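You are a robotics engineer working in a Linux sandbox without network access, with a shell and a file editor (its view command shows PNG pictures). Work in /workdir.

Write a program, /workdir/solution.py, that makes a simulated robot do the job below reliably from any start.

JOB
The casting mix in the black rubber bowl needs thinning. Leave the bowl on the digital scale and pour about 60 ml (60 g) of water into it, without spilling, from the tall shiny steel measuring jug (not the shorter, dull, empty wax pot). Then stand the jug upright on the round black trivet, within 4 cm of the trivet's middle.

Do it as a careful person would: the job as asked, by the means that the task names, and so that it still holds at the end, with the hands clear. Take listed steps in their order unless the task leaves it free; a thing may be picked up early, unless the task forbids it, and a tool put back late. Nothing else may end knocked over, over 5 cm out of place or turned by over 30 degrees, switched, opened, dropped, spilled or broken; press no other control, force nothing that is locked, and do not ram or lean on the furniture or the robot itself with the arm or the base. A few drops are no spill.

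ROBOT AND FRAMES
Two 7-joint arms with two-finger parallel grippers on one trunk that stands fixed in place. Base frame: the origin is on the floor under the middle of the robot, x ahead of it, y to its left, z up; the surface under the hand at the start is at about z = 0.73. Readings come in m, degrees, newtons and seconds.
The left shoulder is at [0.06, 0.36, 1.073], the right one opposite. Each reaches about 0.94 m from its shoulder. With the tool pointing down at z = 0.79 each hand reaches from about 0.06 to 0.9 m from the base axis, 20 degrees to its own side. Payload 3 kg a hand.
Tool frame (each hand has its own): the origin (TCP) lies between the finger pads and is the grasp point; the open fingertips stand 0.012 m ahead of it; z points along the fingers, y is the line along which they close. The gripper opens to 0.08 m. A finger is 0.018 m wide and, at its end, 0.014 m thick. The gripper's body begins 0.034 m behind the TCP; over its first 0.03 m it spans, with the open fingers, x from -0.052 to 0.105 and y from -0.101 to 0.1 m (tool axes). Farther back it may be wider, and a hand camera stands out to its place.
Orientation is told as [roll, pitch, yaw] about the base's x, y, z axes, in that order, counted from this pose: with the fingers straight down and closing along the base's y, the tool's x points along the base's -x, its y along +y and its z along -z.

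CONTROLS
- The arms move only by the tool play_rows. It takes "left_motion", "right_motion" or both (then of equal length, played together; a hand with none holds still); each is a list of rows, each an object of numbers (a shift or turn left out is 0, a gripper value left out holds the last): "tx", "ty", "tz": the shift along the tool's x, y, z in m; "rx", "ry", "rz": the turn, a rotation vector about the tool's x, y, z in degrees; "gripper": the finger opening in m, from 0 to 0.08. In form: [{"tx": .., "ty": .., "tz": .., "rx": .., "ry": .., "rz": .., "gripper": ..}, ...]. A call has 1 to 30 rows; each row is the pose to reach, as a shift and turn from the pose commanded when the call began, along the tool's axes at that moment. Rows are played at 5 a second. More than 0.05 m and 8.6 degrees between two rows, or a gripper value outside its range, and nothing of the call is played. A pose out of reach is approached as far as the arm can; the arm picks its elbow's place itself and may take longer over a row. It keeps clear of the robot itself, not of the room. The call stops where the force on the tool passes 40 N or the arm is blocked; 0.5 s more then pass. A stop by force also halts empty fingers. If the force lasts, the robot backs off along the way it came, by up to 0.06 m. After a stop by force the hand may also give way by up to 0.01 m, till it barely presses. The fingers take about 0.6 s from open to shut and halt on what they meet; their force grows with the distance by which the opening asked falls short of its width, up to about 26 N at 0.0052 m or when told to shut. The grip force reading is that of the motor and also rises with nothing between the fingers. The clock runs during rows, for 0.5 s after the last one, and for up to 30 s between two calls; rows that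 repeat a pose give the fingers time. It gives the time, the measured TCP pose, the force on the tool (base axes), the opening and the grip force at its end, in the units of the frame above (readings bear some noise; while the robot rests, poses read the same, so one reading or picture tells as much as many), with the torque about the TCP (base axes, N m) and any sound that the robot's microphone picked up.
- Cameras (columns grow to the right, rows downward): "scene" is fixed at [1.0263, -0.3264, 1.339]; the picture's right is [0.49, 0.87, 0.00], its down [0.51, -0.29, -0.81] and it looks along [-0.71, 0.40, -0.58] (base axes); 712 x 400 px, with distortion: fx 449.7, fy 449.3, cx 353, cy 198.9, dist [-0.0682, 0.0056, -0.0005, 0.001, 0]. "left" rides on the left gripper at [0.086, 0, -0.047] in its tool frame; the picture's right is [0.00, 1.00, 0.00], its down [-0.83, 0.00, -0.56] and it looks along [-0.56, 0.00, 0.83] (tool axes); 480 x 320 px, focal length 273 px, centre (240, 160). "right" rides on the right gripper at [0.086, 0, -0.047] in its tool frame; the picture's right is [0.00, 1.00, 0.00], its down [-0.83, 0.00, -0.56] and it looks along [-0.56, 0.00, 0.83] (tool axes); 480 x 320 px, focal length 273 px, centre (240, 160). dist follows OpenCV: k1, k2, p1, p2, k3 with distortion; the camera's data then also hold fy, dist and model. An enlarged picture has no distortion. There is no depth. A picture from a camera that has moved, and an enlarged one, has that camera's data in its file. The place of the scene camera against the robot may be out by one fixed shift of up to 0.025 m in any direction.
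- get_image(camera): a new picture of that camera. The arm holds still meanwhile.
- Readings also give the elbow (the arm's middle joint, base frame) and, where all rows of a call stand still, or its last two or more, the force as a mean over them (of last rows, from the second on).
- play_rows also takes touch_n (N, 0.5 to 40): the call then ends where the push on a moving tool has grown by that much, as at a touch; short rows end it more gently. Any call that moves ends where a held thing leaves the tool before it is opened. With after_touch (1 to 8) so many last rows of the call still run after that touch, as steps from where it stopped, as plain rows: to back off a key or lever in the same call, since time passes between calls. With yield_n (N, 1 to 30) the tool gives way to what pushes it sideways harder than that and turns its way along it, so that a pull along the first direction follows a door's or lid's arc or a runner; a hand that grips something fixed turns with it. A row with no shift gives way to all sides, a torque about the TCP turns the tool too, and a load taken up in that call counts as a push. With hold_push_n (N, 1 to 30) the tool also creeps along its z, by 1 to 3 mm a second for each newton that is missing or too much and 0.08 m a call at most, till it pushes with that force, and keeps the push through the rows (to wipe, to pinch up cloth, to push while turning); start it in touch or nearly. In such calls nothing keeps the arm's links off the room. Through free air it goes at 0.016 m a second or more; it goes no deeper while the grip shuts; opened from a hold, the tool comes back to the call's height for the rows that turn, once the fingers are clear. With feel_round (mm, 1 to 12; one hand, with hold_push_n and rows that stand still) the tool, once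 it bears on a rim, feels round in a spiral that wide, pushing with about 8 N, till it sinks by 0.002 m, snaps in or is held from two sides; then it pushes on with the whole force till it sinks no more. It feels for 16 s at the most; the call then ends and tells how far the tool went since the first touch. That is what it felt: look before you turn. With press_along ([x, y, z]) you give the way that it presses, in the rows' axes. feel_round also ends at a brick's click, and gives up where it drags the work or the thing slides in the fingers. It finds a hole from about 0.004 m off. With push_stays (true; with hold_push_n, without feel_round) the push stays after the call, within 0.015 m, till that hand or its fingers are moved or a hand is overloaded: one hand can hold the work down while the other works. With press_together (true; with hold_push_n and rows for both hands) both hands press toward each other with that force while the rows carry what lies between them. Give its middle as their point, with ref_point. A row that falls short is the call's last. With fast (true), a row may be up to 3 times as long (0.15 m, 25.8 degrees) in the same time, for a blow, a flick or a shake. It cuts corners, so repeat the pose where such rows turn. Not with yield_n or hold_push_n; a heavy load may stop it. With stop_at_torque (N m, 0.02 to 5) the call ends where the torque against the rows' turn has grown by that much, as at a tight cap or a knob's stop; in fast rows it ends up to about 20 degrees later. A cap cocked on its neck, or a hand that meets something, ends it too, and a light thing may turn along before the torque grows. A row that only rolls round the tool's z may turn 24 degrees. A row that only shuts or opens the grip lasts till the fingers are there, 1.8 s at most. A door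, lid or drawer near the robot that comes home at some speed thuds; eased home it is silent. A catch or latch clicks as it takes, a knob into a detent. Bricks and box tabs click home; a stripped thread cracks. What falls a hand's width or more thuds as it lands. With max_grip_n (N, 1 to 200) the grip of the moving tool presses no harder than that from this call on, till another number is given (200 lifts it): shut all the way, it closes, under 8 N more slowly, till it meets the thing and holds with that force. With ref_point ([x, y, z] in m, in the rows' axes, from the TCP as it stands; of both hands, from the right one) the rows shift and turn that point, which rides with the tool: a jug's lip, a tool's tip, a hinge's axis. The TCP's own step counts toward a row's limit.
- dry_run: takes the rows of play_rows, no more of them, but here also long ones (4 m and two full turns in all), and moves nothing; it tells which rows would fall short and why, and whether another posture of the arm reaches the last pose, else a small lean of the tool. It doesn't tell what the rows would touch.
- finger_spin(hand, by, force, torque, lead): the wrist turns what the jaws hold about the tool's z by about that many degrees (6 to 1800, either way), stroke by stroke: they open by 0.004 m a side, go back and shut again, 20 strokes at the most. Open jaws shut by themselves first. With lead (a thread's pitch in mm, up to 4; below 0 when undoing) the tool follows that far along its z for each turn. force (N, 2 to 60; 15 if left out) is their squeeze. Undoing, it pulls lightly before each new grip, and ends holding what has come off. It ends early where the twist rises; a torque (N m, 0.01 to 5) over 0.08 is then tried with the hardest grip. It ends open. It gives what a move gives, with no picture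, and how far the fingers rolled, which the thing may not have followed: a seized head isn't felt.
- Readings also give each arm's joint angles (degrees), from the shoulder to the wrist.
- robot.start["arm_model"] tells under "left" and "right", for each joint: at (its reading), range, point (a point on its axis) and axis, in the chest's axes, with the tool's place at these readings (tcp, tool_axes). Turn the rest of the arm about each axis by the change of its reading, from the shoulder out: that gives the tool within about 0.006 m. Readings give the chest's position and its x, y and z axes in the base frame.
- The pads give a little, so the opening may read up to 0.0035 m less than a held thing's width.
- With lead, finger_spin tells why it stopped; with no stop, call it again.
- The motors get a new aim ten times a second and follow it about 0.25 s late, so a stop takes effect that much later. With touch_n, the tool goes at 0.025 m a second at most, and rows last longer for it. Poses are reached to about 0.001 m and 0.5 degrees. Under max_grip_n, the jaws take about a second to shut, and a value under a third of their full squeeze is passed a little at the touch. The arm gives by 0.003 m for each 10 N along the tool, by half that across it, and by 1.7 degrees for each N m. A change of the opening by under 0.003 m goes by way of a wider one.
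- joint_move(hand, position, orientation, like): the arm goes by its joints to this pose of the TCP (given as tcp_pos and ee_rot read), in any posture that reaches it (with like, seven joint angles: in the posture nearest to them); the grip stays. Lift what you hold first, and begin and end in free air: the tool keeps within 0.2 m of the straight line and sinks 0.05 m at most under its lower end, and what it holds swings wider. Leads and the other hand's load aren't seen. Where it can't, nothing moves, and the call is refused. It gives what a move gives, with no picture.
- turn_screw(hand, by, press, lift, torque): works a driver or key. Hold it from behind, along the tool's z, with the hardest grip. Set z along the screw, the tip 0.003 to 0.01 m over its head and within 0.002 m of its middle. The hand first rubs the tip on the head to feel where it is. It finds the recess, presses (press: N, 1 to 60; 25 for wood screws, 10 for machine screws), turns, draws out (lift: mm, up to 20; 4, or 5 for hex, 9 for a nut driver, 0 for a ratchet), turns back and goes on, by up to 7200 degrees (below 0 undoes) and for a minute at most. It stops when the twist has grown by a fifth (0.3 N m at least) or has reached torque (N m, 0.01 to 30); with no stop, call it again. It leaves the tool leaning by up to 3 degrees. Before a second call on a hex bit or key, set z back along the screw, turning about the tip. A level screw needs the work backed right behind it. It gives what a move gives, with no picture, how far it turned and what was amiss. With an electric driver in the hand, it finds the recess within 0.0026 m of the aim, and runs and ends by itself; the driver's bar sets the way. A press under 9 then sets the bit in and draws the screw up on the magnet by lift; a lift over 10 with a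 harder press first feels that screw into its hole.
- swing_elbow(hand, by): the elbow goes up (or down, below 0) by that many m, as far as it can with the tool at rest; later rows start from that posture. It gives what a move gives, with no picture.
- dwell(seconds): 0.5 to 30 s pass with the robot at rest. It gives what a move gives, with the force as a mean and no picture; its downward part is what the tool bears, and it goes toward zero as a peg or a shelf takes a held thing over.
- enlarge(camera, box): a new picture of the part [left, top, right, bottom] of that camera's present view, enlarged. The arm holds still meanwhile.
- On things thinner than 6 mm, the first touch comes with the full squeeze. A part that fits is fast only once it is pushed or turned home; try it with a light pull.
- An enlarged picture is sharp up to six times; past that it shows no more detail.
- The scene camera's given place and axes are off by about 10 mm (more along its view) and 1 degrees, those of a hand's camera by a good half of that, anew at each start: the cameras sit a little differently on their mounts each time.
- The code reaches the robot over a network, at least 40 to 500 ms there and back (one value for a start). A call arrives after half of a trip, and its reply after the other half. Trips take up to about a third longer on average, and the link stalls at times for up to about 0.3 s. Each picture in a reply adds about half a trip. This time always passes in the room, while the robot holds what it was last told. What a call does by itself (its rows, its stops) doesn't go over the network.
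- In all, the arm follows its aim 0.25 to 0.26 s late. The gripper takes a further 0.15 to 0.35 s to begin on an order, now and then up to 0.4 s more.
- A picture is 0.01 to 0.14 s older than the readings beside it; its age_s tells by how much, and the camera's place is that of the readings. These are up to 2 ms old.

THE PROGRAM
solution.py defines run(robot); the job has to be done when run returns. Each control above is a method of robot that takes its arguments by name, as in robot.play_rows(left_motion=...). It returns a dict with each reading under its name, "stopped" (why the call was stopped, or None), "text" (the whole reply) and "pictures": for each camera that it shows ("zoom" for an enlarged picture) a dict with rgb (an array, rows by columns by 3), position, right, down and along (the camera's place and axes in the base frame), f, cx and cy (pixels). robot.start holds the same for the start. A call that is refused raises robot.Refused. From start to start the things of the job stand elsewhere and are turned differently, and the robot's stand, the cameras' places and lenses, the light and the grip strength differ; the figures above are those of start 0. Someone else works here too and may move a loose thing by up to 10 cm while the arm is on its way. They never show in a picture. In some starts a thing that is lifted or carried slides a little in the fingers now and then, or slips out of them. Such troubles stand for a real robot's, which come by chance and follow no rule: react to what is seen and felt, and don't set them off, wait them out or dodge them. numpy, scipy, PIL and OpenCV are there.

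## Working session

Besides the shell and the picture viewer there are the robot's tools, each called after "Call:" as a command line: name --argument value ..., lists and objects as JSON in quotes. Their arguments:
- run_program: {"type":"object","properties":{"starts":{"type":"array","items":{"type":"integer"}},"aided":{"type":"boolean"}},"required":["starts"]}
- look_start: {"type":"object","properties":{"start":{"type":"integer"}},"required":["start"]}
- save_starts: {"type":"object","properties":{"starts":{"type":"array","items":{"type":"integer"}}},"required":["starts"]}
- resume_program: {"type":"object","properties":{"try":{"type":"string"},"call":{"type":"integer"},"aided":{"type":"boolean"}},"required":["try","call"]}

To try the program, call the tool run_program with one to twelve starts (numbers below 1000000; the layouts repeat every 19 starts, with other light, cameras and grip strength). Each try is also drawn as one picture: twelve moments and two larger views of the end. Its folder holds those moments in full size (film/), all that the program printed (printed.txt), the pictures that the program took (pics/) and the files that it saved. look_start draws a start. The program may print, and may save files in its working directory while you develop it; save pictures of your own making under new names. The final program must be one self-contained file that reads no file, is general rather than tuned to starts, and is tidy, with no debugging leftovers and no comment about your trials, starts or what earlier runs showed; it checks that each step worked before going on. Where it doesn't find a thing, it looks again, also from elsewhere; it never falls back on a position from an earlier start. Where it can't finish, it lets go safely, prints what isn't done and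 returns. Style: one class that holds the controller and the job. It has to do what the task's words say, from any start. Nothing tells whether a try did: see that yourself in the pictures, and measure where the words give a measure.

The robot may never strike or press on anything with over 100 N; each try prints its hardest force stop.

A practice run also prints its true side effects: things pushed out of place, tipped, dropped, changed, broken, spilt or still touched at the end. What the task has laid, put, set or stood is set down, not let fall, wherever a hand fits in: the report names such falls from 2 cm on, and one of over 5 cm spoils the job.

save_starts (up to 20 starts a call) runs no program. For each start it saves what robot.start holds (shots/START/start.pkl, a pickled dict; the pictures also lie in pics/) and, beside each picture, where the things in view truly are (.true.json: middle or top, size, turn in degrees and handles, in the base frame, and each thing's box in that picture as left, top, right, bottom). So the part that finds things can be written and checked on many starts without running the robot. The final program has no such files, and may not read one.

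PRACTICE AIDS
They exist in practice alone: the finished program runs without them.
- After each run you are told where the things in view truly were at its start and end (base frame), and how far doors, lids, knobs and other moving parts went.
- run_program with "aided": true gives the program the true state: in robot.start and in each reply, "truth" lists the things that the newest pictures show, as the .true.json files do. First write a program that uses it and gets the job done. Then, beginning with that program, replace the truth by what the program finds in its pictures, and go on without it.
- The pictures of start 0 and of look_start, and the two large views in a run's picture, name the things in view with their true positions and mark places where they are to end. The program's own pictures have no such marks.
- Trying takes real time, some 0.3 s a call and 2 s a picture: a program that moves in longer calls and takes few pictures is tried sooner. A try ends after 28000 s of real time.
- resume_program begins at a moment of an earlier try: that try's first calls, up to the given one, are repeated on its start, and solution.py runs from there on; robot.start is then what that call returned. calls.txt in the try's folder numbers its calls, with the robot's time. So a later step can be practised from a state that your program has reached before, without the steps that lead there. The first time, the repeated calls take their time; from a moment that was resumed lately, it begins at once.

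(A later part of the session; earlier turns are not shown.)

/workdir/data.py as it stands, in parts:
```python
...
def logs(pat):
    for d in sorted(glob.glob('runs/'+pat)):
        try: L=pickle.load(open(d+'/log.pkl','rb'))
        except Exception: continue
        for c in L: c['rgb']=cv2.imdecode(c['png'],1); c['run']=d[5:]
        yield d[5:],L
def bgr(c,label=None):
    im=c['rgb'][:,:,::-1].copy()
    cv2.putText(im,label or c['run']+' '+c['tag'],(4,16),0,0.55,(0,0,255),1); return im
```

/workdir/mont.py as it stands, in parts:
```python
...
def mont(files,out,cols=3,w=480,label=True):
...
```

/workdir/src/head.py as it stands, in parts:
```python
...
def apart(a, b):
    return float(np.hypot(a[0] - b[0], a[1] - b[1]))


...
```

```bash
cd /workdir && cat src/motion.py src/dev.py
```

```text
class ThinTheMix:
    def __init__(self, robot):
        self.robot = robot
        self.state = robot.start
        self.aim = {hand: self.measured(hand, 0.0) for hand in HANDS}
        chest = np.array(robot.start["chest position"], float)
        self.shoulder, self.yaw_middle, self.yaw_span = {}, {}, {}
        for hand in HANDS:
            model = robot.start["arm_model"][hand]
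            self.shoulder[hand] = chest + model["point"][0]
            low, high = model["range"][6]
            self.yaw_middle[hand] = np.sign(model["axis"][6][2]) * (low + high) / 2
            self.yaw_span[hand] = (high - low) / 2
        self.pourer, self.watcher = "right", "left"
        self.mount = {hand: np.zeros(6) for hand in HANDS}
        self.overview, self.sightings = [], []
        self.bowl = self.trivet = self.display = self.jug = self.clutter = None
        self.lean = UPRIGHT
        self.near_edge = np.inf
        self.holder = self.hold = self.weight = None
        self.tilt = 0.0
        self.display_box = self.first_reading = None
        self.poured = 0.0
        self.jug_on_trivet = False

    # ------------------------------------------------------------------ moving the arms

    def measured(self, hand, yaw_near):
        pose = np.r_[self.state[hand + "_tcp_pos"], self.state[hand + "_ee_rot"]].astype(float)
        pose[5] = yaw_near + wrap(pose[5] - yaw_near)
        return pose

    def rows(self, hand, poses, grip=None):
        origin = self.aim[hand]
        axes = turn(*origin[3:]) @ TOOL_DOWN
        rows = []
        for pose in poses:
            shift = axes.T @ (pose[:3] - origin[:3])
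            spin = Rotation.from_matrix(axes.T @ turn(*pose[3:]) @ TOOL_DOWN).as_rotvec(degrees=True)
            row = dict(zip(("tx", "ty", "tz", "rx", "ry", "rz"), map(float, [*shift, *spin])))
            if grip is not None:
                row["gripper"] = float(grip)
            rows.append(row)
        return rows

    def play(self, paths, grip=None, **options):
        """Plays a list of poses for each hand named; tells whether all of them got to their ends."""
        count = max(len(path) for path in paths.values())
        paths = {hand: list(path) + [path[-1]] * (count - len(path)) for hand, path in paths.items()}
        size = int(np.ceil(count / np.ceil(count / 24)))
        for first in range(0, count, size):
            parts = {hand: path[first:first + size] for hand, path in paths.items()}
            motions = {hand + "_motion": self.rows(hand, part, grip) for hand, part in parts.items()}
            self.state = self.robot.play_rows(**motions, **options)
            arrived = not self.state["stopped"]
            for hand, part in parts.items():
                here = self.measured(hand, part[len(part) // 2][5])
                miss = here - part[-1]
                short = np.linalg.norm(miss[:3]) > 0.006 or np.abs(miss[3:]).max() > 2.5
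                if short or self.state["stopped"]:
                    self.aim[hand] = here
                else:
                    self.aim[hand] = part[-1] if hand == self.holder else part[-1] + miss / 2
                arrived = arrived and not short
            if not arrived:
                return False
        return True

    def move(self, hand, pose, step=0.04, angle=7.0, **options):
        return self.play({hand: between(self.aim[hand], pose, step, angle)}, **options)

    def set_grip(self, hand, opening):
        self.play({hand: [self.aim[hand]] * 4}, grip=opening)
        return self.state[hand + "_gripper_width"]

    def reaches(self, hand, poses):
        path, last = [], self.aim[hand]
        for pose in poses:
            path += between(last, pose, 2.0, 120.0)
            last = pose
        try:
            reply = self.robot.dry_run(**{hand + "_motion": self.rows(hand, path)})
        except self.robot.Refused:
            return False
        return "fall short" not in reply["text"]

    def wrist_room(self, hand, pose):
        """Degrees by which a downward tool at this pose stays inside the last joint's range."""
        return self.yaw_span[hand] - abs(pose[5] - bearing_of(pose[:3] - self.shoulder[hand]) - self.yaw_middle[hand])

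    def at_ease(self, hand, pose):
        return self.wrist_room(hand, pose) > 12 and 0.3 < apart(pose, self.shoulder[hand]) < REACH

    def load(self, hand, seconds):
        """The weight (N) that the hand bears."""
        self.state = self.robot.dwell(seconds=seconds)
        return -self.state[hand + "_mean force"][2]

    @staticmethod
    def viewpoint(target, bearing, dip, distance):
        """The tool pose whose camera looks at the target along this bearing, dip degrees below level."""
        angles = np.array([0.0, dip - CAMERA_DIP, bearing])
        along = turn(0, dip, bearing)[:, 0]
        return np.r_[np.asarray(target)[:3] - distance * along - turn(*angles) @ TOOL_DOWN @ CAMERA_AT, angles]

    def park(self, hand):
        pose = np.r_[self.shoulder[hand] + [0.36, 0.16 * HANDS[hand], 0.11], 0.0, 0.0, 0.0]
        if np.linalg.norm((self.aim[hand] - pose)[:3]) > 0.02 and not self.move(hand, pose):
            with suppress(self.robot.Refused):
                self.state = self.robot.joint_move(hand=hand, position=pose[:3].tolist(), orientation=pose[3:].tolist(),
                                                   like=self.robot.start[hand + "_joint angles"])
                self.aim[hand] = self.measured(hand, 0.0)

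    # ------------------------------------------------------------------ planning the jug's way

    @staticmethod
    def tool_pose(jug, hold, tilt=0.0):
        point = hold.radius * heading(180.0 + hold.bearing) + hold.height * UP
        yaw = jug[3] + hold.bearing + 90.0 * hold.side
        return np.r_[jug[:3] + turn(0, tilt, jug[3]) @ point, hold.side * tilt, 0.0, yaw]

    def grip_pose(self, hold, drawn_back=0.0):
        """The tool pose for this hold on the jug as it stands or leans, drawn back along the fingers by so much."""
        pose = raised(self.tool_pose(self.jug, hold), drawn_back)
        roll, pitch, yaw = Rotation.from_matrix(self.lean @ turn(*pose[3:])).as_euler("xyz", degrees=True)
        return np.r_[self.jug[:3] + self.lean @ (pose[:3] - self.jug[:3]), roll, pitch, pose[5] + wrap(yaw - pose[5])]

    def wound(self, hand, jug, hold):
        """The same jug pose, its heading wound to where the wrist can follow."""
        options = [jug + [0, 0, 0, 360.0 * k] for k in range(-2, 3)]
        return max(options, key=lambda option: self.wrist_room(hand, self.tool_pose(option, hold)))

    def room_for(self, points, radius):
        """How far discs round these points stay from the bowl and the clutter."""
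        room = np.linalg.norm(points[:, :2] - self.bowl[:2], axis=1) - BOWL_R
        if len(self.clutter):
            room = np.minimum(room, np.linalg.norm(points[:, None, :2] - self.clutter, axis=2).min(1))
        return room - radius

    def clearance(self, jugs):
        """How far the jug at these poses, close over the table, stays from all that stands there."""
        jugs = np.atleast_2d(jugs)
        ahead = heading(jugs[:, 3])
        parts = ((0.0, JUG_FOOT_R), (0.045, 0.018), (-0.072, 0.014), (-0.096, 0.014))
        room = np.min([self.room_for(jugs[:, :3] + reach * ahead, radius) for reach, radius in parts], axis=0)
        local = (jugs[:, :3] - self.bowl) @ turn(0, 0, bearing_of(self.display - self.bowl))
        off_scale = np.linalg.norm(np.maximum(np.abs(local[:, :2] - [0.027, 0.0]) - [0.095, 0.063], 0), axis=1)
        return np.minimum(room, off_scale - JUG_FOOT_R)

    def route(self, hand, hold, start, goal):
        """The best way for the jug, straight or by one point in between, as (cost, corner poses)."""
        routes = [[start, goal]]
        middle = (start + goal) / 2
        for dx in np.arange(-0.12, 0.121, 0.04):
            for dy in np.arange(-0.16, 0.161, 0.04):
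                x, y = middle[0] + dx, middle[1] + dy
                if x > min(start[0], goal[0]) - 0.045:
                    routes.append([start, np.r_[x, y, start[2:]], np.r_[x, y, goal[2:]], goal])
                    routes.append([start, np.r_[x, y, middle[2:]], goal])
        needed = min(0.008, self.clearance([start, goal]).min() - 0.002)
        best = (np.inf, None)
        for corners in routes:
            legs = list(zip(corners, corners[1:]))
            cost = sum(apart(a, b) for a, b in legs) + 0.02 * len(legs)
            if cost >= best[0]:
                continue
            path = np.array([start] + [pose for a, b in legs for pose in between(a, b, 0.015, 10.0)])
            room = self.clearance(path).min()
            over_trivet = np.mean(np.linalg.norm(path[:, :2] - self.trivet[:2], axis=1) < TRIVET_R + JUG_FOOT_R)
            cost += 12.0 * max(0.0, 0.03 - room) + 0.3 * over_trivet
            if room >= needed and cost < best[0] and all(self.at_ease(hand, self.tool_pose(p, hold)) for p in path[::2]):
                best = (cost, corners)
        return best

    def pour_pose(self, facing, tilt):
        """The jug pose at this tilt: the spout comes in over the bowl as the body swings clear of its rim."""
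        stages = [0, 20, 40, 50, 75]
        back = np.interp(tilt, stages, [0.092, 0.056, 0.027, 0.021, 0.018])
        over = np.interp(tilt, stages, [0.050, 0.062, 0.058, 0.050, 0.034])
        tip = self.bowl - back * heading(facing) + over * UP
        return np.r_[tip - turn(0, tilt, facing) @ [JUG_TIP_R, 0.0, JUG_HEIGHT], facing]

    def pouring_place(self):
        """Where the jug waits, upright, before it tips: beside the bowl, with the hand free to roll over."""
        hold = handle_hold(-HANDS[self.pourer])
        outward = bearing_of(self.bowl - self.shoulder[self.pourer])
        places = []
        for swing in (70, 55, 85, 40):
            facing = outward + swing * HANDS[self.pourer]
            place = np.r_[self.bowl[:2] - 0.17 * heading(facing)[:2], CARRY_Z, facing]
            places.append(self.wound(self.pourer, place, hold))
        for place in places:
            if self.clearance(place)[0] > 0.008 and self.at_ease(self.pourer, self.tool_pose(place, hold)):
                return place
        raise GiveUp("there is no room to pour beside the bowl")

    def resting_place(self, near, hand, hold, shunned=()):
        """The nearest pose to this one where the jug could be lowered on to free table."""
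        spots = level_grid(near, 16, 16, 0.01).reshape(-1, 3)
        places = np.c_[spots[:, :2], np.full(len(spots), CARRY_Z), np.full(len(spots), near[3])]
        free = (self.clearance(places) > 0.015) & (places[:, 0] > self.near_edge + JUG_FOOT_R - 0.001)
        for middle, radius in [(self.trivet, TRIVET_R + JUG_FOOT_R + 0.012)] + [(spot, 0.08) for spot in shunned]:
            free &= np.linalg.norm(places[:, :2] - middle[:2], axis=1) > radius
        for place in sorted(places[free], key=lambda place: apart(place, near)):
            if self.at_ease(hand, self.tool_pose(place, hold)):
                return place
        raise GiveUp("there is no free place to set the jug down")

    def can_hold(self, hand, jug, hold):
        pose = self.tool_pose(jug, hold)
        finger = jug[:3] + (hold.radius + hold.opening / 2 + 0.008) * heading(jug[3] + 180.0 + hold.bearing)
        return self.at_ease(hand, pose) and self.room_for(finger[None], 0.013)[0] > 0.0

    def staging_plan(self, hand, hold):
        """Where this hand could put the jug down so that the pouring hand gets its handle, as (cost, goal)."""
        start = self.wound(hand, self.jug, hold)
        best = (np.inf, None)
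        if not self.can_hold(hand, start, hold):
            return best
        final_hold = handle_hold(-HANDS[self.pourer])
        place = self.pouring_place()
        goals = []
        for share in (0.0, 0.3, 0.6, 1.0):
            for spin in np.arange(-180, 181, 20):
                goal = np.r_[start[:2] + share * (place[:2] - start[:2]), TABLE_Z, start[3] + spin]
                later = self.wound(self.pourer, goal, final_hold)
                pose = self.tool_pose(later, final_hold)
                if (self.wrist_room(self.pourer, pose) > 30 and apart(pose, self.shoulder[self.pourer]) < REACH - 0.025
                        and self.at_ease(hand, self.tool_pose(goal, hold)) and self.clearance(goal)[0] > 0.018
                        and apart(goal, self.trivet) > TRIVET_R + JUG_FOOT_R + 0.008):
                    goals.append((apart(start, goal) + 0.002 * abs(spin), goal))
        for effort, goal in sorted(goals, key=lambda entry: entry[0])[:4]:
            cost = effort + self.route(hand, hold, start, goal)[0]
            if cost < best[0]:
                best = (cost, goal)
        return best

    def plan_hold(self):
        """(hand, hold, goal): the pouring hold if that can be had (goal None), else a hold to shift the jug by."""
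        hold = handle_hold(-HANDS[self.pourer])
        start = self.wound(self.pourer, self.jug, hold)
        if self.can_hold(self.pourer, start, hold):
            goal = self.trivet_place(start[3]) if self.poured_enough() else self.resting_place(self.pouring_place(), self.pourer, hold)
            if self.route(self.pourer, hold, start, goal)[1] is not None:
                return self.pourer, hold, None
        for holds in ([handle_hold(side) for side in (1, -1)],
                      [rim_hold(bearing, side) for bearing in (60, -60, 110, -110) for side in (1, -1)]):
            plans = [(*self.staging_plan(hand, hold), hand, hold) for hand in HANDS for hold in holds]
            cost, goal, hand, hold = min(plans, key=lambda plan: plan[0] + 0.1 * (plan[2] != self.pourer))
            if goal is not None:
                return hand, hold, goal
        raise GiveUp("no hand can get hold of the jug where it stands")

    def trivet_place(self, facing):
        """The jug pose over the trivet that needs least turning from this heading."""
        hold = handle_hold(-HANDS[self.pourer])
        options = [np.r_[self.trivet[:2], CARRY_Z, facing + spin] for spin in sorted(range(-180, 181, 15), key=abs)]
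        options = [jug for jug in options if self.at_ease(self.pourer, self.tool_pose(jug, hold))]
        if not options:
            raise GiveUp("the trivet is out of reach")
        return max(options, key=lambda jug: min(self.clearance(jug)[0], 0.02))



import pickle, sys, time as _time
_LOG=open('dev.txt','w')
def note(*a): print(*a,file=_LOG,flush=True)
class Spy:
    def __init__(s,robot):
        s.r=robot; s.start=robot.start; s.Refused=robot.Refused; s.T={}; s.log=[]; s.job=None; s.rel=None; s.last=robot.start; s.n=0; s.see(robot.start,'start')
    def where(s):
        f=sys._getframe(2); names=[]
        while f:
            if f.f_code.co_name in ThinTheMix.__dict__ and f.f_code.co_name not in('run','play','move','shoot','work','bear'): names.append(f.f_code.co_name)
            f=f.f_back
        return '/'.join(names[::-1])
    def __getattr__(s,name):
        def call(**k):
            tag=s.where(); rep=getattr(s.r,name)(**k); s.n+=1; s.see(rep,tag)
            for n,c in rep.get('pictures',{}).items():
                h=k.get('camera',n); d={a:b for a,b in c.items() if a!='rgb'}
                d.update(png=cv2.imencode('.png',c['rgb'])[1],tag=tag.split('/')[-1]+':'+h,path=tag,zoom=n=='zoom',truth={a:dict(b) for a,b in s.T.items()},time=s.last['time'],opening=s.last.get(h+'_gripper_width'),mount=s.job.mount.get(h),rel=s.rel,jug=None if s.job.jug is None else s.job.jug.copy(),tcp={h:np.r_[s.last[h+'_tcp_pos'],s.last[h+'_ee_rot']] for h in HANDS}); s.log.append(d)
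            return rep
        return call
    def see(s,rep,tag):
        if 'left_tcp_pos' in rep: s.last=rep
        held=s.job and s.job.holder
        for x in rep.get('truth',[]):
            n=x['name']; o=s.T.get(n)
            if 'stick' in n or 'button' in n or 'mould' in n or n in('wax pellet jar','pigment bottle'): continue
            x['p']=np.array(x.get('centre',x.get('top')))
            if o is not None and np.linalg.norm((o['p']-x['p'])[:2])>0.006 and not (held and 'jug' in n):
                m=('MOVED',n,o['p'],x['p'],o['yaw'],x['yaw'],'at',tag,s.last['time'],{h:s.last[h+'_tcp_pos'] for h in HANDS}); note(*m); print(*m[:4],m[7])
            s.T[n]=x
        if held and 'left_tcp_pos' in rep and 'steel measuring jug' in s.T:
            q=np.r_[rep[held+'_tcp_pos'],rep[held+'_ee_rot']]; j=s.T['steel measuring jug']; rel=np.r_[(turn(*q[3:])@TOOL_DOWN).T@(j['p']-q[:3])*1000,j['tilt']-abs(q[3])]
            if s.rel is None or np.abs(rel-s.rel)[:3].max()>3 or 'tip' in tag or 'weigh' in tag: note(' rel',s.n,tag,rep['time'],rel.round(0),'w',rep[held+'_gripper_width'],rep[held+'_grasp_force'],'F',rep[held+'_contact_force'][2],'T',(np.array(rep[held+'_wrist_torque'])@turn(0,0,q[5])).round(3),'roll',q[3],'z',q[2]); s.rel=rel
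        elif not held: s.rel=None
        if rep.get('stopped'): note('STOP',s.n,tag,rep['stopped'][:110])
        for l in rep.get('text','').split('\n'):
            if 'sound' in l or 'hear' in l: note('SOUND',s.n,tag,l)
    def true(s,name):
        if name=='jug':
            j=s.T['steel measuring jug']; return np.r_[j['centre'][:2]-0.015*heading(j['yaw'])[:2],j['foot_top_z'][0],j['yaw']+180]
        return np.r_[s.T[{'bowl':'rubber mixing bowl','trivet':'trivet'}[name]]['p'],0]
_find=find
def find(shot,name,guess,slack,facings=None):
    f=_find(shot,name,guess,slack,facings); note('  find',name,shot.hand,'slack',slack,'q%.2f'%f.quality,f.rim.round(3)); return f
class Dev(ThinTheMix):
    def believe(s,earlier,group,lean=UPRIGHT):
        ok=super().believe(earlier,group,lean); n=group[0].name; e=''
        try: t=s.robot.true(n); e=((getattr(s,n)[:2]-t[:2])*1000).round(0), round(wrap(s.jug[3]-t[3])) if n=='jug' else ''
        except Exception: pass
        if lean is not UPRIGHT: note('LEAN',round(np.degrees(np.arccos(lean[2,2])),1),'true',s.robot.T.get('steel measuring jug',{}).get('tilt'),'D',round(apart(group[0].rim,s.trivet),3),ok,[round(g.quality,2) for g in group])
        note('believe',s.robot.n,n,len(group),ok,'err',*e); return ok
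    def fake(s,k):
        if k in s.todo: s.todo.remove(k); return True
    def shifted(s,pose,lo,hi,jug=True):
        for _ in range(300):
            d=np.zeros(len(pose)); d[:2]=heading(s.rng.uniform(0,360))[:2]*s.rng.uniform(lo,hi)
            if jug: d[3]=s.rng.uniform(-20,20)
            q=pose+d
            if s.clearance(np.r_[q[:3],q[3] if jug else 0])[0]>0.03 and 0.3<q[0]<0.68 and (jug or apart(q,s.jug)>0.13): note('FAKE',d.round(3)); return q
        return pose
    def pick_up(s,hand,hold):
        if s.fake('C'): s.trivet=s.shifted(s.trivet,0.05,0.1,False)
        if s.fake('A'): s.jug=s.shifted(s.jug,0.05,0.1)
        return super().pick_up(hand,hold)
    def wound(s,hand,jug,hold):
        if sys._getframe(1).f_code.co_name=='pick_up' and 'seen' in sys._getframe(1).f_locals and s.fake('B'): jug=s.shifted(jug,0.01,0.07)
        return super().wound(hand,jug,hold)
    def stand_on_trivet(s,just_measured):
        if s.fake('L'):
            goal=s.trivet_place(s.jug[3])
            for _ in range(100):
                d=s.rng.uniform(0.074,0.118); q=goal+np.r_[d*heading(s.rng.uniform(0,360)),0]
                if q[0]>goal[0]-0.01 and s.clearance(q)[0]>0.02 and s.at_ease(s.holder,s.tool_pose(q,s.hold)): break
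            note('FAKE lean',round(d,3)); s.carry_to(q); s.touch_down(TRIVET_Z); s.release(); raise Setback('fake')
        super().stand_on_trivet(just_measured)
FAKES='L'
for _m in ('plan_hold','touch_down','weigh','find_display','lift','look_at','resting_place'):
    def _w(s,*a,_m=_m,**k):
        r=getattr(ThinTheMix,_m)(s,*a,**k)
        if _m=='lift': note('lift',s.robot.n,s.state['time'],s.weight,'lever miss',((s.aim[s.holder][:3]+np.cross(s.state[s.holder+'_wrist_torque'],UP)/s.weight-s.jug[:3])[:2]*1000).round(0))
        elif _m=='find_display': note(_m,r,None if s.display is None else round(bearing_of(s.display-s.bowl)))
        elif _m=='look_at': r or note('look_at failed',a)
        elif _m=='weigh': note(_m,s.robot.n,s.state['time'],r,'tilt',round(s.tilt+5,2))
        else: note(_m,s.robot.n,s.state['time'],np.round(r,4) if _m!='plan_hold' else r)
        return r
    setattr(Dev,_m,_w)
def run(robot):
    spy=Spy(robot); a=Dev(spy); spy.job=a; a.todo=list(FAKES); a.rng=np.random.default_rng(int(1e4*abs(sum(robot.start['left_tcp_pos'])+robot.start['pictures']['left']['f'])))
    try: a.run()
    finally:
        pickle.dump(spy.log,open('log.pkl','wb')); pickle.dump(dict(clutter=a.clutter,bowl=a.bowl,mount=a.mount),open('state.pkl','wb'))
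```

```bash
cd /workdir && cat src/job.py
```

```text
    # ------------------------------------------------------------------ looking

    def shoot(self, hand):
        picture = self.robot.get_image(camera=hand)["pictures"][hand]
        return new_shot(picture, hand, self.state[hand + "_gripper_width"], self.mount[hand])

    def survey(self, ahead, aside, dip):
        """Looks down on the table with both hands."""
        poses = {hand: self.viewpoint([ahead, side * aside, RIM_Z["jug"]], 0.0, dip, 0.484) for hand, side in HANDS.items()}
        self.play({hand: between(self.aim[hand], pose, 0.04, 7.0) for hand, pose in poses.items()})
        self.overview = [self.shoot(hand) for hand in HANDS]

    def candidates(self, name):
        """Where the overview suggests the thing, the likeliest place first."""
        cell = 0.002
        grid = level_grid([0.53, 0.0, RIM_Z[name]], 190, 260, cell)
        leeway = cv2.getStructuringElement(cv2.MORPH_ELLIPSE, (17, 17))
        score = 0.0
        for shot in self.overview:
            remount(shot, self.mount[shot.hand])
            score = score + cv2.dilate(np.maximum(fit_scores(shot, name, grid, cell, FACINGS[name])[0], 0.0), leeway)
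        score = cv2.blur(score, (7, 7))
        if name != "bowl":
            score[np.linalg.norm((grid - self.bowl)[..., :2], axis=2) < 0.1] = 0.0
        return [grid[at] for at in peaks(score, 2, 25) if score[at] > 0.25]

    def guesses(self, name):
        last_seen = getattr(self, name)
        if last_seen is not None:
            yield last_seen
        elif self.overview:
            yield from self.candidates(name)
        for ahead, aside, dip in ((0.54, 0.17, 85.0), (0.44, 0.24, 80.0), (0.6, 0.2, 68.0)):
            self.survey(ahead, aside, dip)
            yield from self.candidates(name)

    def rim_height(self, name, place):
        on_trivet = name == "jug" and apart(place, self.trivet) < TRIVET_R
        return RIM_Z[name] + (TRIVET_Z - TABLE_Z) * on_trivet

    def look_at(self, hand, target, swing):
        """Brings the hand's camera over the target, swung round from the line of the arm; tells whether it got there."""
        bearing = bearing_of(target - self.shoulder[hand]) + swing
        for dip in (72.0, 60.0, 50.0):
            distance = 0.27 + max(0.0, RIM_Z["jug"] - target[2]) / np.sin(np.radians(dip))
            pose = self.viewpoint(target, bearing, dip, distance)
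            if self.reaches(hand, [pose]):
                return self.move(hand, pose)
        return False

    def believe(self, earlier, group, lean=UPRIGHT):
        """Takes a group of sightings of one thing for true, if they agree; tells whether they do."""
        result = adjust(earlier[-6:] + [group])
        if result is None:
            return False
        self.sightings = earlier + [group]
        self.mount, rim = result
        if group[0].name == "bowl":
            self.bowl = rim[:3]
        elif group[0].name == "trivet":
            self.trivet = rim[:3]
            self.near_edge = min(self.near_edge, rim[0] - TRIVET_R)
        else:
            self.jug, self.lean = np.r_[rim[:3] - JUG_HEIGHT * lean[:, 2], rim[3]], lean
            self.near_edge = min(self.near_edge, self.jug[0] - JUG_FOOT_R)
        return True

    def believe_leaning(self, group):
        """The same for sightings that may be of the jug with one side of its foot up on the trivet's edge."""
        middle = np.mean([seen.rim[:3] for seen in group], axis=0)
        distance = apart(middle, self.trivet)
        if group[0].name != "jug" or not 0.095 < distance < 0.15:
            return False
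        angle = np.interp(distance, [0.111, 0.119, 0.136], [16.0, 13.0, 9.0])
        lean = Rotation.from_rotvec(angle * heading(bearing_of(middle - self.trivet) + 90.0), degrees=True).as_matrix()
        middle[2] = RIM_Z["jug"] + 0.006
        group = [find(set_upright(seen.shot, middle, lean), "jug", middle, 0.015) for seen in group]
        return min(map(quality_of, group)) > 0.55 and self.believe(self.sightings, group, lean)

    def inspect(self, name, hand, guess):
        """Measures the thing near the guess from two sides; tells whether it is there."""
        self.park(self.watcher if hand == self.pourer else self.pourer)
        sightings, shots = [], []
        for swing in (-40, 60, 10, -70, 85, 35):
            target = np.r_[guess[:2], self.rim_height(name, guess)]
            if len(shots) - len(sightings) == 3 or not self.look_at(hand, target, swing):
                continue
            shots.append(self.shoot(hand))
            if name != "jug" and self.jug is not None:
                hide_jug(shots[-1], self.jug)
            seen = find(shots[-1], name, target, 0.03)
            if seen.quality < 0.7:
                seen = max(seen, find(shots[-1], name, target, 0.11), key=quality_of)
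            if seen.quality < 0.55:
                continue
            pairs = [[other, seen] for other in reversed(sightings)]
            agreed = any(self.believe(self.sightings, pair) or self.believe_leaning(pair) for pair in pairs)
            if agreed and (name != "bowl" or self.find_display(shots)):
                return True
            sightings.append(seen)
            guess = max(sightings, key=quality_of).rim
        return False

    def locate(self, name, hand):
        first_time = getattr(self, name) is None
        if not any(self.inspect(name, hand, guess) for guess in self.guesses(name)):
            raise GiveUp(f"the {name} can't be found")
        if first_time:
            *earlier, group = self.sightings
            from_afar = [find(shot, name, group[-1].rim, 0.03, [group[-1].rim[3]]) for shot in self.overview]
            self.believe(earlier, [seen for seen in from_afar if seen.quality > 0.75] + group)

    def find_display(self, shots):
        """Finds on which side of the bowl the scale's display glows."""
        bearings = np.arange(-180.0, 180.0, 2.0)
        foot = np.r_[self.bowl[:2], DISPLAY_Z]
        around = foot + (DISPLAY_OFFSET + np.linspace(-0.008, 0.012, 6))[:, None, None] * heading(bearings)
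        lit = np.any([sample(shot, green_glow(shot.rgb), around) * sees(shot, around) for shot in shots], axis=(0, 1))
        if lit.sum() < 4:
            return False
        middle = bearing_of(heading(bearings[lit]).mean(0))
        span = np.clip(wrap(bearings[lit] - middle), -25.0, 25.0)
        self.display = foot + DISPLAY_OFFSET * heading(middle + (span.min() + span.max()) / 2)
        return True

    def map_clutter(self):
        """Notes the coloured jars, bottles and sticks that the jug must keep away from."""
        spots = []
        for shot in self.overview:
            remount(shot, self.mount[shot.hand])
            hide_jug(shot, self.jug)
            coloured = cv2.morphologyEx((shot.colour * shot.in_view > 0.15).astype(np.uint8), cv2.MORPH_OPEN, np.ones((3, 3)))
            points = on_plane(shot, np.argwhere(coloured)[:, ::-1], TABLE_Z + 0.07)[:, :2]
            own_side = points[:, 1] * HANDS[shot.hand] > 0
            spots.append(points[own_side & (np.linalg.norm(points - self.bowl[:2], axis=1) > 0.16)])
        self.clutter = np.unique(np.rint(np.vstack(spots) / 0.01), axis=0) * 0.01

    def sight_jug(self, shot, slack):
        """The jug's Sighting in a picture taken from close above it."""
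        rim = self.jug[:3] + JUG_HEIGHT * self.lean[:, 2]
        return find(set_upright(shot, rim, self.lean), "jug", rim, slack, self.jug[3] + np.array([-8.0, 0.0, 8.0]))

    def still_there(self, name, shot):
        """Tells whether the picture shows the bowl or the trivet where it was measured."""
        hide_jug(shot, self.jug)
        seen = find(shot, name, getattr(self, name), 0.015)
        return seen.quality > 0.5 and apart(seen.rim, getattr(self, name)) < 0.02

    # ------------------------------------------------------------------ handling the jug

    def pick_up(self, hand, hold):
        self.jug = self.wound(hand, self.jug, hold)
        if not self.move(hand, self.grip_pose(hold, HOVER), grip=hold.opening):
            raise Setback("the hand didn't get over the jug")
        seen = self.sight_jug(self.shoot(hand), 0.012)
        if seen.quality < 0.5 or not self.believe(self.sightings[:-1], self.sightings[-1] + [seen], self.lean):
            raise Setback("the jug isn't where it was")
        self.jug = self.wound(hand, self.jug, hold)
        if not self.move(hand, self.grip_pose(hold, 0.06), step=0.02):
            raise Setback("the hand didn't get down to the jug")
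        self.take_hold(hand, hold)
        self.lift()

    def take_hold(self, hand, hold):
        """Feels down round the jug's wall with the open fingers, and shuts them."""
        pose = self.grip_pose(hold)
        self.move(hand, pose, step=0.004, touch_n=3)
        if self.aim[hand][2] > pose[2] + 0.008:
            raise Setback("the fingers met something on their way down")
        self.holder, self.hold, self.lean = hand, hold, UPRIGHT
        if abs(self.set_grip(hand, max(0.0, hold.width - 0.009)) - hold.width) > 0.0032:
            raise Setback("the fingers didn't shut on the jug")

    def lift(self):
        """Raises the jug a little, and checks by its weight and its pull on the wrist that it hangs as meant."""
        hand = self.holder
        goal = np.r_[self.jug[:2], max(CARRY_Z, self.jug[2] + 0.016), self.jug[3]]
        self.bear(between(self.aim[hand], self.tool_pose(goal, self.hold), 0.006, 2.0))
        self.weight = self.load(hand, 2.0)
        lever = np.cross(self.state[hand + "_wrist_torque"], UP) / max(self.weight, 1.0)
        if self.weight < 4.0 or apart(self.aim[hand][:3] + lever, self.jug) > 0.018:
            raise Setback("the jug doesn't hang in the hand as it should")

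    def bear(self, poses):
        """Moves the hand that bears the jug."""
        arrived = self.play({self.holder: poses})
        self.follow_jug()
        if "left the tool" in (self.state["stopped"] or "") or self.state[self.holder + "_contact_force"][2] > -3.0:
            raise Setback("the jug no longer hangs in the hand")
        if not arrived:
            raise Setback("the hand was held up on its way")

    def follow_jug(self):
        """Takes the upright jug's pose from where the hand is."""
        tool = self.aim[self.holder]
        level = np.r_[0.0, 0.0, 0.0, tool[5] - self.hold.bearing - 90.0 * self.hold.side]
        self.jug = np.r_[tool[:3] - self.tool_pose(level, self.hold)[:3], level[3]]

    def carry(self, corners, step=0.012):
        for corner in corners:
            self.bear([self.tool_pose(pose, self.hold) for pose in between(self.jug, corner, step, 5.0)])

    def carry_to(self, goal):
        corners = self.route(self.holder, self.hold, self.jug, np.r_[goal[:2], CARRY_Z, goal[3]])[1]
        if corners is None:
            raise Setback("there is no free way for the jug")
        self.carry(corners[1:])

    def touch_down(self, ground):
        """Lowers the jug till something takes its weight; gives how much higher than on the ground that was."""
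        hand = self.holder
        self.move(hand, raised(self.aim[hand], ground - 0.02 - self.jug[2]), step=0.003, touch_n=4)
        self.follow_jug()
        if not self.state["stopped"]:
            raise Setback("nothing took the jug's weight")
        early = self.jug[2] - ground
        for _ in range(3):
            self.move(hand, raised(self.aim[hand], -0.002))
            if self.load(hand, 0.5) < 0.5 * self.weight:
                break
        self.follow_jug()
        return early

    def rest(self, near):
        """Stands the jug, still held, on free table; gives how far it has slid down in the fingers."""
        shunned = []
        while True:
            self.carry_to(self.resting_place(near, self.holder, self.hold, shunned))
            early = self.touch_down(TABLE_Z)
            if early < 0.0125 or len(shunned) == 2:
                return early
            shunned.append(self.jug)
            self.lift()

    def check_hold(self, near):
        """Feels on the table whether the jug has slid in the fingers, grips it anew if so, and lifts it again."""
        if self.rest(near) > 0.005:
            hand, self.holder = self.holder, None
            self.set_grip(hand, self.hold.opening)
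            self.jug[2] = TABLE_Z
            self.take_hold(hand, self.hold)
        self.lift()

    def release(self):
        """Opens the fingers if they are on the jug, and takes any low hand straight up."""
        hand, self.holder = self.holder, None
        if hand and self.state[hand + "_gripper_width"] > max(0.002, self.hold.width - 0.007):
            self.set_grip(hand, self.hold.opening)
        for hand in HANDS:
            rise = TRIVET_Z + 0.107 + HOVER - self.aim[hand][2]
            if rise > 0.02:
                self.move(hand, raised(self.aim[hand], rise), step=0.02)

    def bears_jug(self):
        return self.holder is not None and self.load(self.holder, 0.5) > 5.0

    def let_go(self):
        """From any state to empty hands, with the jug standing."""
        if self.holder == self.pourer:
            self.park(self.watcher)
        for _ in range(3):
            if self.bears_jug():
                with suppress(Setback, GiveUp, self.robot.Refused):
                    self.right_jug()
                    self.rest(self.jug)
        if self.bears_jug():
            self.move(self.holder, raised(self.aim[self.holder], -0.12), step=0.003, touch_n=6)
        self.tilt = 0.0
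        self.release()

    # ------------------------------------------------------------------ pouring

    def weigh(self):
        """The scale's reading once it stands still, or None."""
        last = None
        for _ in range(6):
            picture = self.robot.enlarge(camera=self.watcher, box=self.display_box)["pictures"]["zoom"]
            up = np.array([picture["right"], picture["down"]]) @ ((self.bowl - self.display) * [1, 1, 0])
            face = straighten_display(np.asarray(picture["rgb"], np.uint8), up)
            grams = None if face is None else read_display(face)
            if None not in (grams, last) and abs(grams - last) < 0.25:
                return grams
            last = grams
            self.state = self.robot.dwell(seconds=0.5)
        return None

    def watch_scale(self):
        """Brings the free hand's camera to where it reads the display, checks on the bowl, and gives the reading."""
        hand = self.watcher
        for swing, dip, distance in ((82, 55, 0.42), (82, 50, 0.45), (77, 48, 0.5), (92, 55, 0.42), (72, 45, 0.55), (65, 45, 0.6)):
            pose = self.viewpoint(self.display, bearing_of(self.display - self.bowl) - swing * HANDS[hand], dip, distance)
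            if not (self.reaches(hand, [pose]) and self.move(hand, pose)):
                continue
            shot = self.shoot(hand)
            if not self.still_there("bowl", shot):
                raise Setback("the bowl isn't where it was", doubt="bowl")
            glow = np.argwhere(green_glow(shot.rgb))[:, ::-1]
            glow = glow[np.linalg.norm(glow - project(shot, self.display), axis=1) < 50]
            if len(glow) < 40:
                continue
            column, row = np.clip(np.median(glow, axis=0), [40, 27], np.array(shot.level.shape[::-1]) - [41, 28]).astype(int).tolist()
            self.display_box = [column - 40, row - 27, column + 40, row + 27]
            grams = self.weigh()
            if grams is not None:
                return grams
        raise GiveUp("the scale's display can't be read")

    def tip(self, tilts, pace):
        """Tips the jug over the bowl through these tilts, by at most pace degrees a row; a repeated tilt holds for a row."""
        steps = []
        for last, tilt in zip([self.tilt, *tilts], tilts):
            steps += list(np.linspace(last, tilt, 1 + max(1, int(np.ceil(abs(tilt - last) / pace))))[1:])
        try:
            self.bear([self.tool_pose(self.pour_pose(self.jug[3], tilt), self.hold, tilt) for tilt in steps])
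        finally:
            self.tilt = abs(self.aim[self.holder][3])

    def right_jug(self):
        if self.tilt > 0.0:
            self.tip([0.0], 2.0)
            self.tilt = 0.0

    def poured_enough(self):
        return self.poured > WANTED_G - CLOSE_ENOUGH_G

    def dash(self, tilt):
        """Lets water run for a moment at this tilt, stops it, and gives the grams that came."""
        self.tip([tilt] * 13 + [tilt - 5.0] * 6, 1.25)
        reading = self.weigh()
        if reading is None:
            raise Setback("the scale's display couldn't be read")
        before, self.poured = self.poured, reading - self.first_reading
        return self.poured - before

    def pour_dashes(self):
        """Pours in dashes, each sized by the one before; the scale is read only while no water runs."""
        def backlog(grams):
            """The water (g) that has to stand above the spout for a dash of this size."""
            return 21.0 * (max(grams, 0.0) + 1.8) ** 0.41

        tilt = BRIM_TILT + (BRIM_WEIGHT - self.weight) / (0.00981 * GRAMS_PER_DEGREE) + (1.0 if self.poured < 20 else -1.5)
        self.tip([tilt - 5.0], 1.2)
        for _ in range(25):
            came = self.dash(tilt)
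            if self.poured_enough():
                return
            wanted = min(0.6 * (WANTED_G - self.poured) + 1.0, 22.0)
            tilt += np.clip((came + backlog(wanted) - backlog(came)) / GRAMS_PER_DEGREE, -1.5, 2.0)
            if tilt > 75.0 or came < -5.0:
                break
        raise GiveUp("the scale doesn't show the water arriving")

    def pour(self):
        place = self.pouring_place()
        self.check_hold(place)
        self.carry_to(place)
        reading = self.watch_scale()
        if self.first_reading is None:
            self.first_reading = reading
        self.poured = reading - self.first_reading
        if not self.poured_enough():
            self.carry([self.pour_pose(place[3], 0.0)], 0.008)
            self.pour_dashes()
            self.right_jug()
            self.carry([place], 0.008)
        self.park(self.watcher)
        self.check_hold(place)

    # ------------------------------------------------------------------ the job

    def stand_on_trivet(self, just_measured):
        hand = self.holder
        self.carry_to(self.trivet_place(self.jug[3]))
        if not (just_measured or self.still_there("trivet", self.shoot(hand))) or self.touch_down(TRIVET_Z) < -0.007:
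            raise Setback("the trivet isn't under the jug", doubt="trivet")
        self.release()
        self.jug[2] = TRIVET_Z
        shot = self.shoot(hand)
        seen = self.sight_jug(shot, 0.02)
        if seen.quality < 0.5 or apart(seen.rim, self.trivet) > CENTRED or not self.still_there("trivet", shot):
            raise Setback("the jug isn't seen on the trivet's middle", doubt="trivet")
        self.jug_on_trivet = True

    def work(self, doubt):
        """One go at what is left of the job, from empty hands to empty hands."""
        if doubt:
            self.locate(doubt, self.pourer)
        self.locate("jug", self.pourer)
        if self.clutter is None:
            self.map_clutter()
        if self.poured_enough() and apart(self.jug, self.trivet) < CENTRED:
            self.jug_on_trivet = True
            return
        hand, hold, goal = self.plan_hold()
        if hand != self.pourer:
            self.locate("jug", hand)
        self.pick_up(hand, hold)
        if goal is not None:
            self.rest(goal)
            self.release()
            return
        if not self.poured_enough():
            self.pour()
        self.stand_on_trivet(just_measured=doubt == "trivet")

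    def run(self):
        try:
            self.locate("bowl", self.pourer)
            self.locate("trivet", self.pourer)
            doubt = None
            for _ in range(10):
                try:
                    self.work(doubt)
                    doubt = None
                except Setback as setback:
                    print(f"Starting afresh: {setback}.")
                    doubt = setback.doubt
                    self.let_go()
                if self.jug_on_trivet:
                    break
        except (GiveUp, self.robot.Refused) as reason:
            print(f"Stopping: {reason}.")
            self.let_go()
        for hand in HANDS:
            self.park(hand)
        print(f"The scale shows {self.poured:.1f} g of water added.")
        if abs(self.poured - WANTED_G) > 0.1 * WANTED_G:
            print(f"Not done: pouring about {WANTED_G:.0f} g into the bowl.")
        if not self.jug_on_trivet:
            print("Not done: standing the jug on the trivet.")


def run(robot):
    ThinTheMix(robot).run()
```

```bash
cd /workdir && cat data.py t2.py mont.py brief.sh; cat t_vis.py | head -60; ls runs | tail -30; cat src/display.py
```

```text
import pickle,cv2,numpy as np,glob
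np.set_printoptions(suppress=True,linewidth=170,precision=3)
def logs(pat):
    for d in sorted(glob.glob('runs/'+pat)):
        try: L=pickle.load(open(d+'/log.pkl','rb'))
        except Exception: continue
        for c in L: c['rgb']=cv2.imdecode(c['png'],1); c['run']=d[5:]
        yield d[5:],L
def bgr(c,label=None):
    im=c['rgb'][:,:,::-1].copy()
    cv2.putText(im,label or c['run']+' '+c['tag'],(4,16),0,0.55,(0,0,255),1); return im
from t_vis import *
out={}
def add(k,v): out.setdefault(k,[]).append(v)
rng=np.random.default_rng(0)
for run,L in logs(sys.argv[1]):
    if run[:3]<'008': continue
    for c in L:
        if c['zoom'] or 'steel measuring jug' not in c['truth'] or 'trivet' not in c['truth']: continue
        T=truth(c); P=c['path']
        if run=='011_start30' and c['time']>330: continue
        if not P.endswith('inspect'): continue
        s=shot(c,c['mount']); s2=shot(c,c['mount'])
        if c['jug'] is not None: hide_jug(s2,c['jug'])
        for n,t in T.items():
            if np.abs(project(s,t[:3])-[240,160]).max()<45:
                f=find(s if n=='jug' else s2,n,t+[*rng.uniform(-.02,.02,2),0,0],0.11); e=apart(f.rim,t)*1000; a=abs(wrap(f.rim[3]-t[3])) if n=='jug' else 0
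                add((n,'ok' if e<13 and a<6 else 'WRONG'),f.quality)
                if e>13 or a>6: print(run,c['time'],n,round(e),round(a),round(f.quality,2))
                if n=='trivet' and apart(T['jug'],t)>0.17: add(('false jug',''),find(s,'jug',np.r_[t[:2],RIM_Z['jug']],0.08).quality)
                if n=='jug' and apart(T['trivet'],t)>0.17: add(('false trivet',''),find(s,'trivet',np.r_[t[:2],RIM_Z['trivet']],0.08).quality)
                if n=='trivet' and apart(T['bowl'],t)>0.17: add(('false bowl',''),find(s,'bowl',np.r_[t[:2],RIM_Z['bowl']],0.08).quality)
for k in sorted(out): v=np.sort(out[k]); print(k,len(v),v[:5].round(2),'med %.2f'%np.median(v),v[-4:].round(2))
import sys,cv2,numpy as np
def mont(files,out,cols=3,w=480,label=True):
    ims=[]
    for f in files:
        im=cv2.imread(f) if isinstance(f,str) else f
        im=cv2.resize(im,(w,int(im.shape[0]*w/im.shape[1])),interpolation=cv2.INTER_AREA if im.shape[1]>w else cv2.INTER_CUBIC)
        if label and isinstance(f,str): cv2.putText(im,f.split('/')[-1][:-4] if 'runs/' not in f else f.split('/')[1]+' '+f.split('/')[-1][:-4],(4,14),0,0.45,(0,0,255),1)
        ims.append(im)
    h=max(i.shape[0] for i in ims)
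    ims=[cv2.copyMakeBorder(i,0,h-i.shape[0],0,0,0) for i in ims]
    while len(ims)%cols: ims.append(np.zeros_like(ims[0]))
    cv2.imwrite(out,np.vstack([np.hstack(ims[k:k+cols]) for k in range(0,len(ims),cols)]))
if __name__=='__main__':
    mont(sys.argv[4:],sys.argv[1],int(sys.argv[2]),int(sys.argv[3]))
#!/bin/bash
# brief.sh rundir... : the main events
for d in "$@"; do echo "=== $d"; grep -v -E "^  find|^ rel|^resting_place|^STOP.*touch_down" $d/dev.txt | cut -c1-170 | awk '/^weigh/{printf "[%s@%s] ",$4,$6; w=1; next} /^believe/{printf "%s:%s%s%s%s%s ",$3,$5,$7,$8,$9,$10; w=1; next} /^touch_down/{printf "td(%s) ",$4; w=1; next} /^lift/{printf "lift(%.2f %s%s%s) ",$4,$7,$8,$9; w=1; next} {if(w)print ""; w=0; print}'; echo; cat $d/printed.txt; done
from data import *
import time,sys
exec(open('src/head.py').read()+open('src/vision.py').read())
def truth(c):
    T=c['truth']; j=T['steel measuring jug']
    return {'jug':np.r_[j['centre'][:2]-0.015*heading(j['yaw'])[:2],j['foot_top_z'][1],j['yaw']+180],'bowl':np.r_[T['rubber mixing bowl']['p'][:2],BOWL_Z,0],'trivet':np.r_[T['trivet']['p'][:2],RIM_Z['trivet'],0]}
def shot(c,mount=np.zeros(6)):
    return new_shot(c,c['tag'].split(':')[1],c.get('opening',0.062 if c['tag'][:4] in('hove','low:','afte') else 0.047 if c['tag'][:4] in ('over','held') else 0.08),mount)
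def draw(im,s,f):
    p,_=placed(f.name,f.rim)
    for u in project(s,p): cv2.circle(im,(int(u[0]*16),int(u[1]*16)),8,(0,255,0) if f.quality>0.6 else (0,0,255),-1,cv2.LINE_AA,4)
    if f.pixels is not None:
        for u in f.pixels: cv2.circle(im,(int(u[0]*16),int(u[1]*16)),8,(0,255,255),-1,cv2.LINE_AA,4)
008_start12
009_start13
009_start14
009_start15
009_start16
009_start17
009_start18
010_start19
010_start20
010_start21
010_start22
010_start23
010_start24
010_start25
010_start26
010_start27
010_start28
011_start29
011_start30
011_start31
011_start32
011_start33
011_start34
012_start34
013_start30
014_start35
014_start36
014_start37
014_start38
014_start39


# ---------------------------------------------------------------------- reading the scale

# The scale's display, laid out on a 400 x 160 raster: the weight's digits and their seven bars.
DISPLAY_SIZE = np.array([400, 160])
DIGIT_COLUMNS = (200.0, 239.8, 279.6, 319.3, 359.1)
BARS = dict(a=(1.2, 41), b=(13.8, 62), c=(12.4, 106), d=(-1.2, 128), e=(-13.8, 106), f=(-12.4, 62), g=(0, 84.5))
DIGITS = {"abcdef": "0", "bc": "1", "abdeg": "2", "abcdg": "3", "bcfg": "4", "acdfg": "5", "acdefg": "6",
          "abc": "7", "abcdefg": "8", "abcdfg": "9", "": " "}


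def green_glow(rgb):
    colour = log_colours(rgb, 0.8)
    green = colour[..., 1] - np.maximum(colour[..., 0], colour[..., 2] - 0.15)
    return ((green > 0.25) & (colour[..., 1] > np.percentile(colour[..., 1], 60) - 0.3)).astype(np.uint8)


def straighten_display(rgb, up):
    """The display in an enlarged picture, cut out and set upright; up is the way to its top edge in the picture."""
    border = max(cv2.findContours(green_glow(rgb), cv2.RETR_EXTERNAL, cv2.CHAIN_APPROX_NONE)[0], key=cv2.contourArea, default=None)
    if border is None or cv2.contourArea(border) < 1500:
        return None
    hull = cv2.convexHull(border)
    corners = cv2.approxPolyDP(hull, 0.03 * cv2.arcLength(hull, True), True)[:, 0].astype(float)
    if len(corners) != 4:
        return None
    border, lines = border[:, 0].astype(np.float32), []
    for a, b in zip(corners, np.roll(corners, -1, 0)):
        along, across = ((border - a) @ np.array([b - a, (b - a)[::-1] * [1, -1]]).T / np.sum((b - a) ** 2)).T
        near = (np.abs(along - 0.5) < 0.42) & (np.abs(across) * np.linalg.norm(b - a) < 5)
        if near.sum() < 10:
            return None
        dx, dy, x, y = cv2.fitLine(border[near], cv2.DIST_HUBER, 0, 0.01, 0.01)[:, 0]
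        lines.append(np.cross([x, y, 1.0], [x + dx, y + dy, 1.0]))
    corners = np.cross(np.roll(lines, 1, 0), lines)
    corners = corners[:, :2] / corners[:, 2:]
    first = np.argmax((corners + np.roll(corners, -1, 0)) @ up)
    target = np.array([[0, 0], [1, 0], [1, 1], [0, 1]]) * DISPLAY_SIZE
    warp = cv2.getPerspectiveTransform(np.roll(corners, -first, 0).astype(np.float32), target.astype(np.float32))
    return cv2.warpPerspective(np.ascontiguousarray(rgb[..., 1]), warp, tuple(map(int, DISPLAY_SIZE)), flags=cv2.INTER_CUBIC)


def read_display(face):
    """The grams on a straightened display, or None if any bar is in doubt."""
    face = face.astype(np.float32)
    ink = 1.0 - face / np.maximum(cv2.blur(cv2.dilate(cv2.blur(face, (3, 3)), np.ones((15, 15))), (9, 9)), 1.0)
    level_bars = cv2.dilate(cv2.blur(ink, (12, 3)), np.ones((7, 1)))
    upright_bars = cv2.dilate(cv2.blur(ink, (3, 24)), np.ones((1, 7)))
    bars = np.array([[(level_bars if name in "adg" else upright_bars)[int(y), int(column + x)]
                      for name, (x, y) in BARS.items()] for column in DIGIT_COLUMNS])
    dark, clear = np.percentile(bars, 85), np.percentile(bars, 10)
    share = (bars - clear) / max(dark - clear, 1e-6)
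    if dark - clear < 0.08 or (np.abs(share - 0.45) < 0.12).any():
        return None
    text = "".join(DIGITS.get("".join(name for name, on in zip(BARS, digit > 0.45) if on), "?") for digit in share)
    return int(text) / 10 if text.lstrip().isdigit() else None
```

```bash
cd /workdir && cat > t4.py <<'E'
from t_vis import *
from mont import mont
for pat in ['011_start30','014_start3[5-8]']:
  for run,L in logs(pat):
    ims=[]
    for i,c in enumerate(L):
        j=c['truth'].get('steel measuring jug')
        if c['zoom'] or j is None or j.get('tilt',0)<2 or 'inspect' not in c['path'] and 'pick_up' not in c['path']: continue
        t=c['truth']['trivet']['p']
        if len(ims)==0: print(run,{k:v for k,v in j.items() if k!='box'},t)
        print('  ',i,c['time'],c['path'],j['tilt'],j['centre'],round(apart(j['centre'],t),3))
        if len(ims)<4: ims.append(bgr(c,f'{run} {i}'))
    mont(ims,f'v/lean_{run}.png',4,480)
import subprocess
mont([f'v/lean_{r}.png' for r in ['011_start30','014_start35','014_start36','014_start37','014_start38']],'v/lean.png',1,1600,False)
E
python t4.py | awk '/^0/{n=0} n++<8'
```

```text
011_start30 {'name': 'steel measuring jug', 'centre': [0.383, 0.078, 0.805], 'size': [0.155, 0.107, 0.138], 'yaw': 132.0, 'tilt': 13, 'foot_top_z': [0.717, 0.893], 'handles': [[0.334, 0.135, 0.803]], 'p': array([0.383, 0.078, 0.805])} [ 0.401 -0.036  0.737]
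   49 337.6 locate/inspect 13 [0.383, 0.078, 0.805] 0.115
   50 343.2 locate/inspect 13 [0.383, 0.078, 0.805] 0.115
   51 347.7 locate/inspect 13 [0.383, 0.078, 0.805] 0.115
   52 353.1 locate/inspect 13 [0.383, 0.078, 0.805] 0.115
   53 360.5 locate/inspect 13 [0.383, 0.078, 0.805] 0.115
   56 377.5 locate/inspect 13 [0.383, 0.078, 0.805] 0.115
   57 383.2 locate/inspect 13 [0.383, 0.078, 0.805] 0.115
014_start35 {'name': 'steel measuring jug', 'centre': [0.413, -0.007, 0.808], 'size': [0.155, 0.107, 0.138], 'yaw': 159.0, 'tilt': 11, 'foot_top_z': [0.724, 0.893], 'handles': [[0.346, 0.021, 0.827]], 'p': array([ 0.413, -0.007,  0.808])} [ 0.331 -0.07   0.737]
   28 209.5 locate/inspect 11 [0.413, -0.007, 0.808] 0.103
   29 215.7 locate/inspect 11 [0.413, -0.007, 0.808] 0.103
   30 220.3 locate/inspect 11 [0.413, -0.007, 0.808] 0.103
   31 225.8 locate/inspect 11 [0.413, -0.007, 0.808] 0.103
   32 233.6 locate/inspect 11 [0.413, -0.007, 0.808] 0.103
   33 238.6 locate/inspect 11 [0.413, -0.007, 0.808] 0.103
   36 252.8 locate/inspect 11 [0.413, -0.007, 0.808] 0.103
014_start36 {'name': 'steel measuring jug', 'centre': [0.494, -0.168, 0.813], 'size': [0.155, 0.107, 0.138], 'yaw': 137.0, 'tilt': 14, 'foot_top_z': [0.723, 0.902], 'handles': [[0.442, -0.121, 0.841]], 'p': array([ 0.494, -0.168,  0.813])} [ 0.466 -0.089  0.737]
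   27 235.6 locate/inspect 14 [0.494, -0.168, 0.813] 0.084
   28 242.0 locate/inspect 14 [0.494, -0.168, 0.813] 0.084
   29 247.1 locate/inspect 14 [0.494, -0.168, 0.813] 0.084
   30 252.6 locate/inspect 14 [0.494, -0.168, 0.813] 0.084
   31 260.8 locate/inspect 14 [0.494, -0.168, 0.813] 0.084
   32 266.1 locate/inspect 14 [0.494, -0.168, 0.813] 0.084
   35 281.7 locate/inspect 14 [0.494, -0.168, 0.813] 0.084
014_start37 {'name': 'steel measuring jug', 'centre': [0.385, -0.051, 0.806], 'size': [0.155, 0.107, 0.138], 'yaw': 138.0, 'tilt': 9, 'foot_top_z': [0.729, 0.883], 'handles': [[0.331, 0.001, 0.817]], 'p': array([ 0.385, -0.051,  0.806])} [ 0.31  -0.145  0.737]
   25 234.6 locate/inspect 9 [0.385, -0.051, 0.806] 0.12
   26 241.4 locate/inspect 9 [0.385, -0.051, 0.806] 0.12
   27 246.8 pick_up/pick_up 9 [0.385, -0.051, 0.806] 0.12
   28 250.1 locate/inspect 9 [0.385, -0.051, 0.806] 0.12
   29 255.7 locate/inspect 9 [0.385, -0.051, 0.806] 0.12
   30 261.2 pick_up/pick_up 9 [0.385, -0.051, 0.806] 0.12
   31 264.6 locate/inspect 9 [0.385, -0.051, 0.806] 0.12
014_start38 {'name': 'steel measuring jug', 'centre': [0.382, 0.103, 0.81], 'size': [0.155, 0.107, 0.138], 'yaw': -160.0, 'tilt': 12, 'foot_top_z': [0.723, 0.897], 'handles': [[0.314, 0.08, 0.833]], 'p': array([0.382, 0.103, 0.81 ])} [0.337 0.019 0.737]
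   22 170.9 locate/inspect 12 [0.382, 0.103, 0.81] 0.095
   23 177.7 locate/inspect 12 [0.382, 0.103, 0.81] 0.095
   24 183.3 locate/inspect 12 [0.382, 0.103, 0.81] 0.095
   25 189.6 locate/inspect 12 [0.382, 0.103, 0.81] 0.095
   26 198.3 locate/inspect 12 [0.382, 0.103, 0.81] 0.095
   27 202.7 locate/inspect 12 [0.382, 0.103, 0.81] 0.095
   30 219.1 locate/inspect 12 [0.382, 0.103, 0.81] 0.095
```

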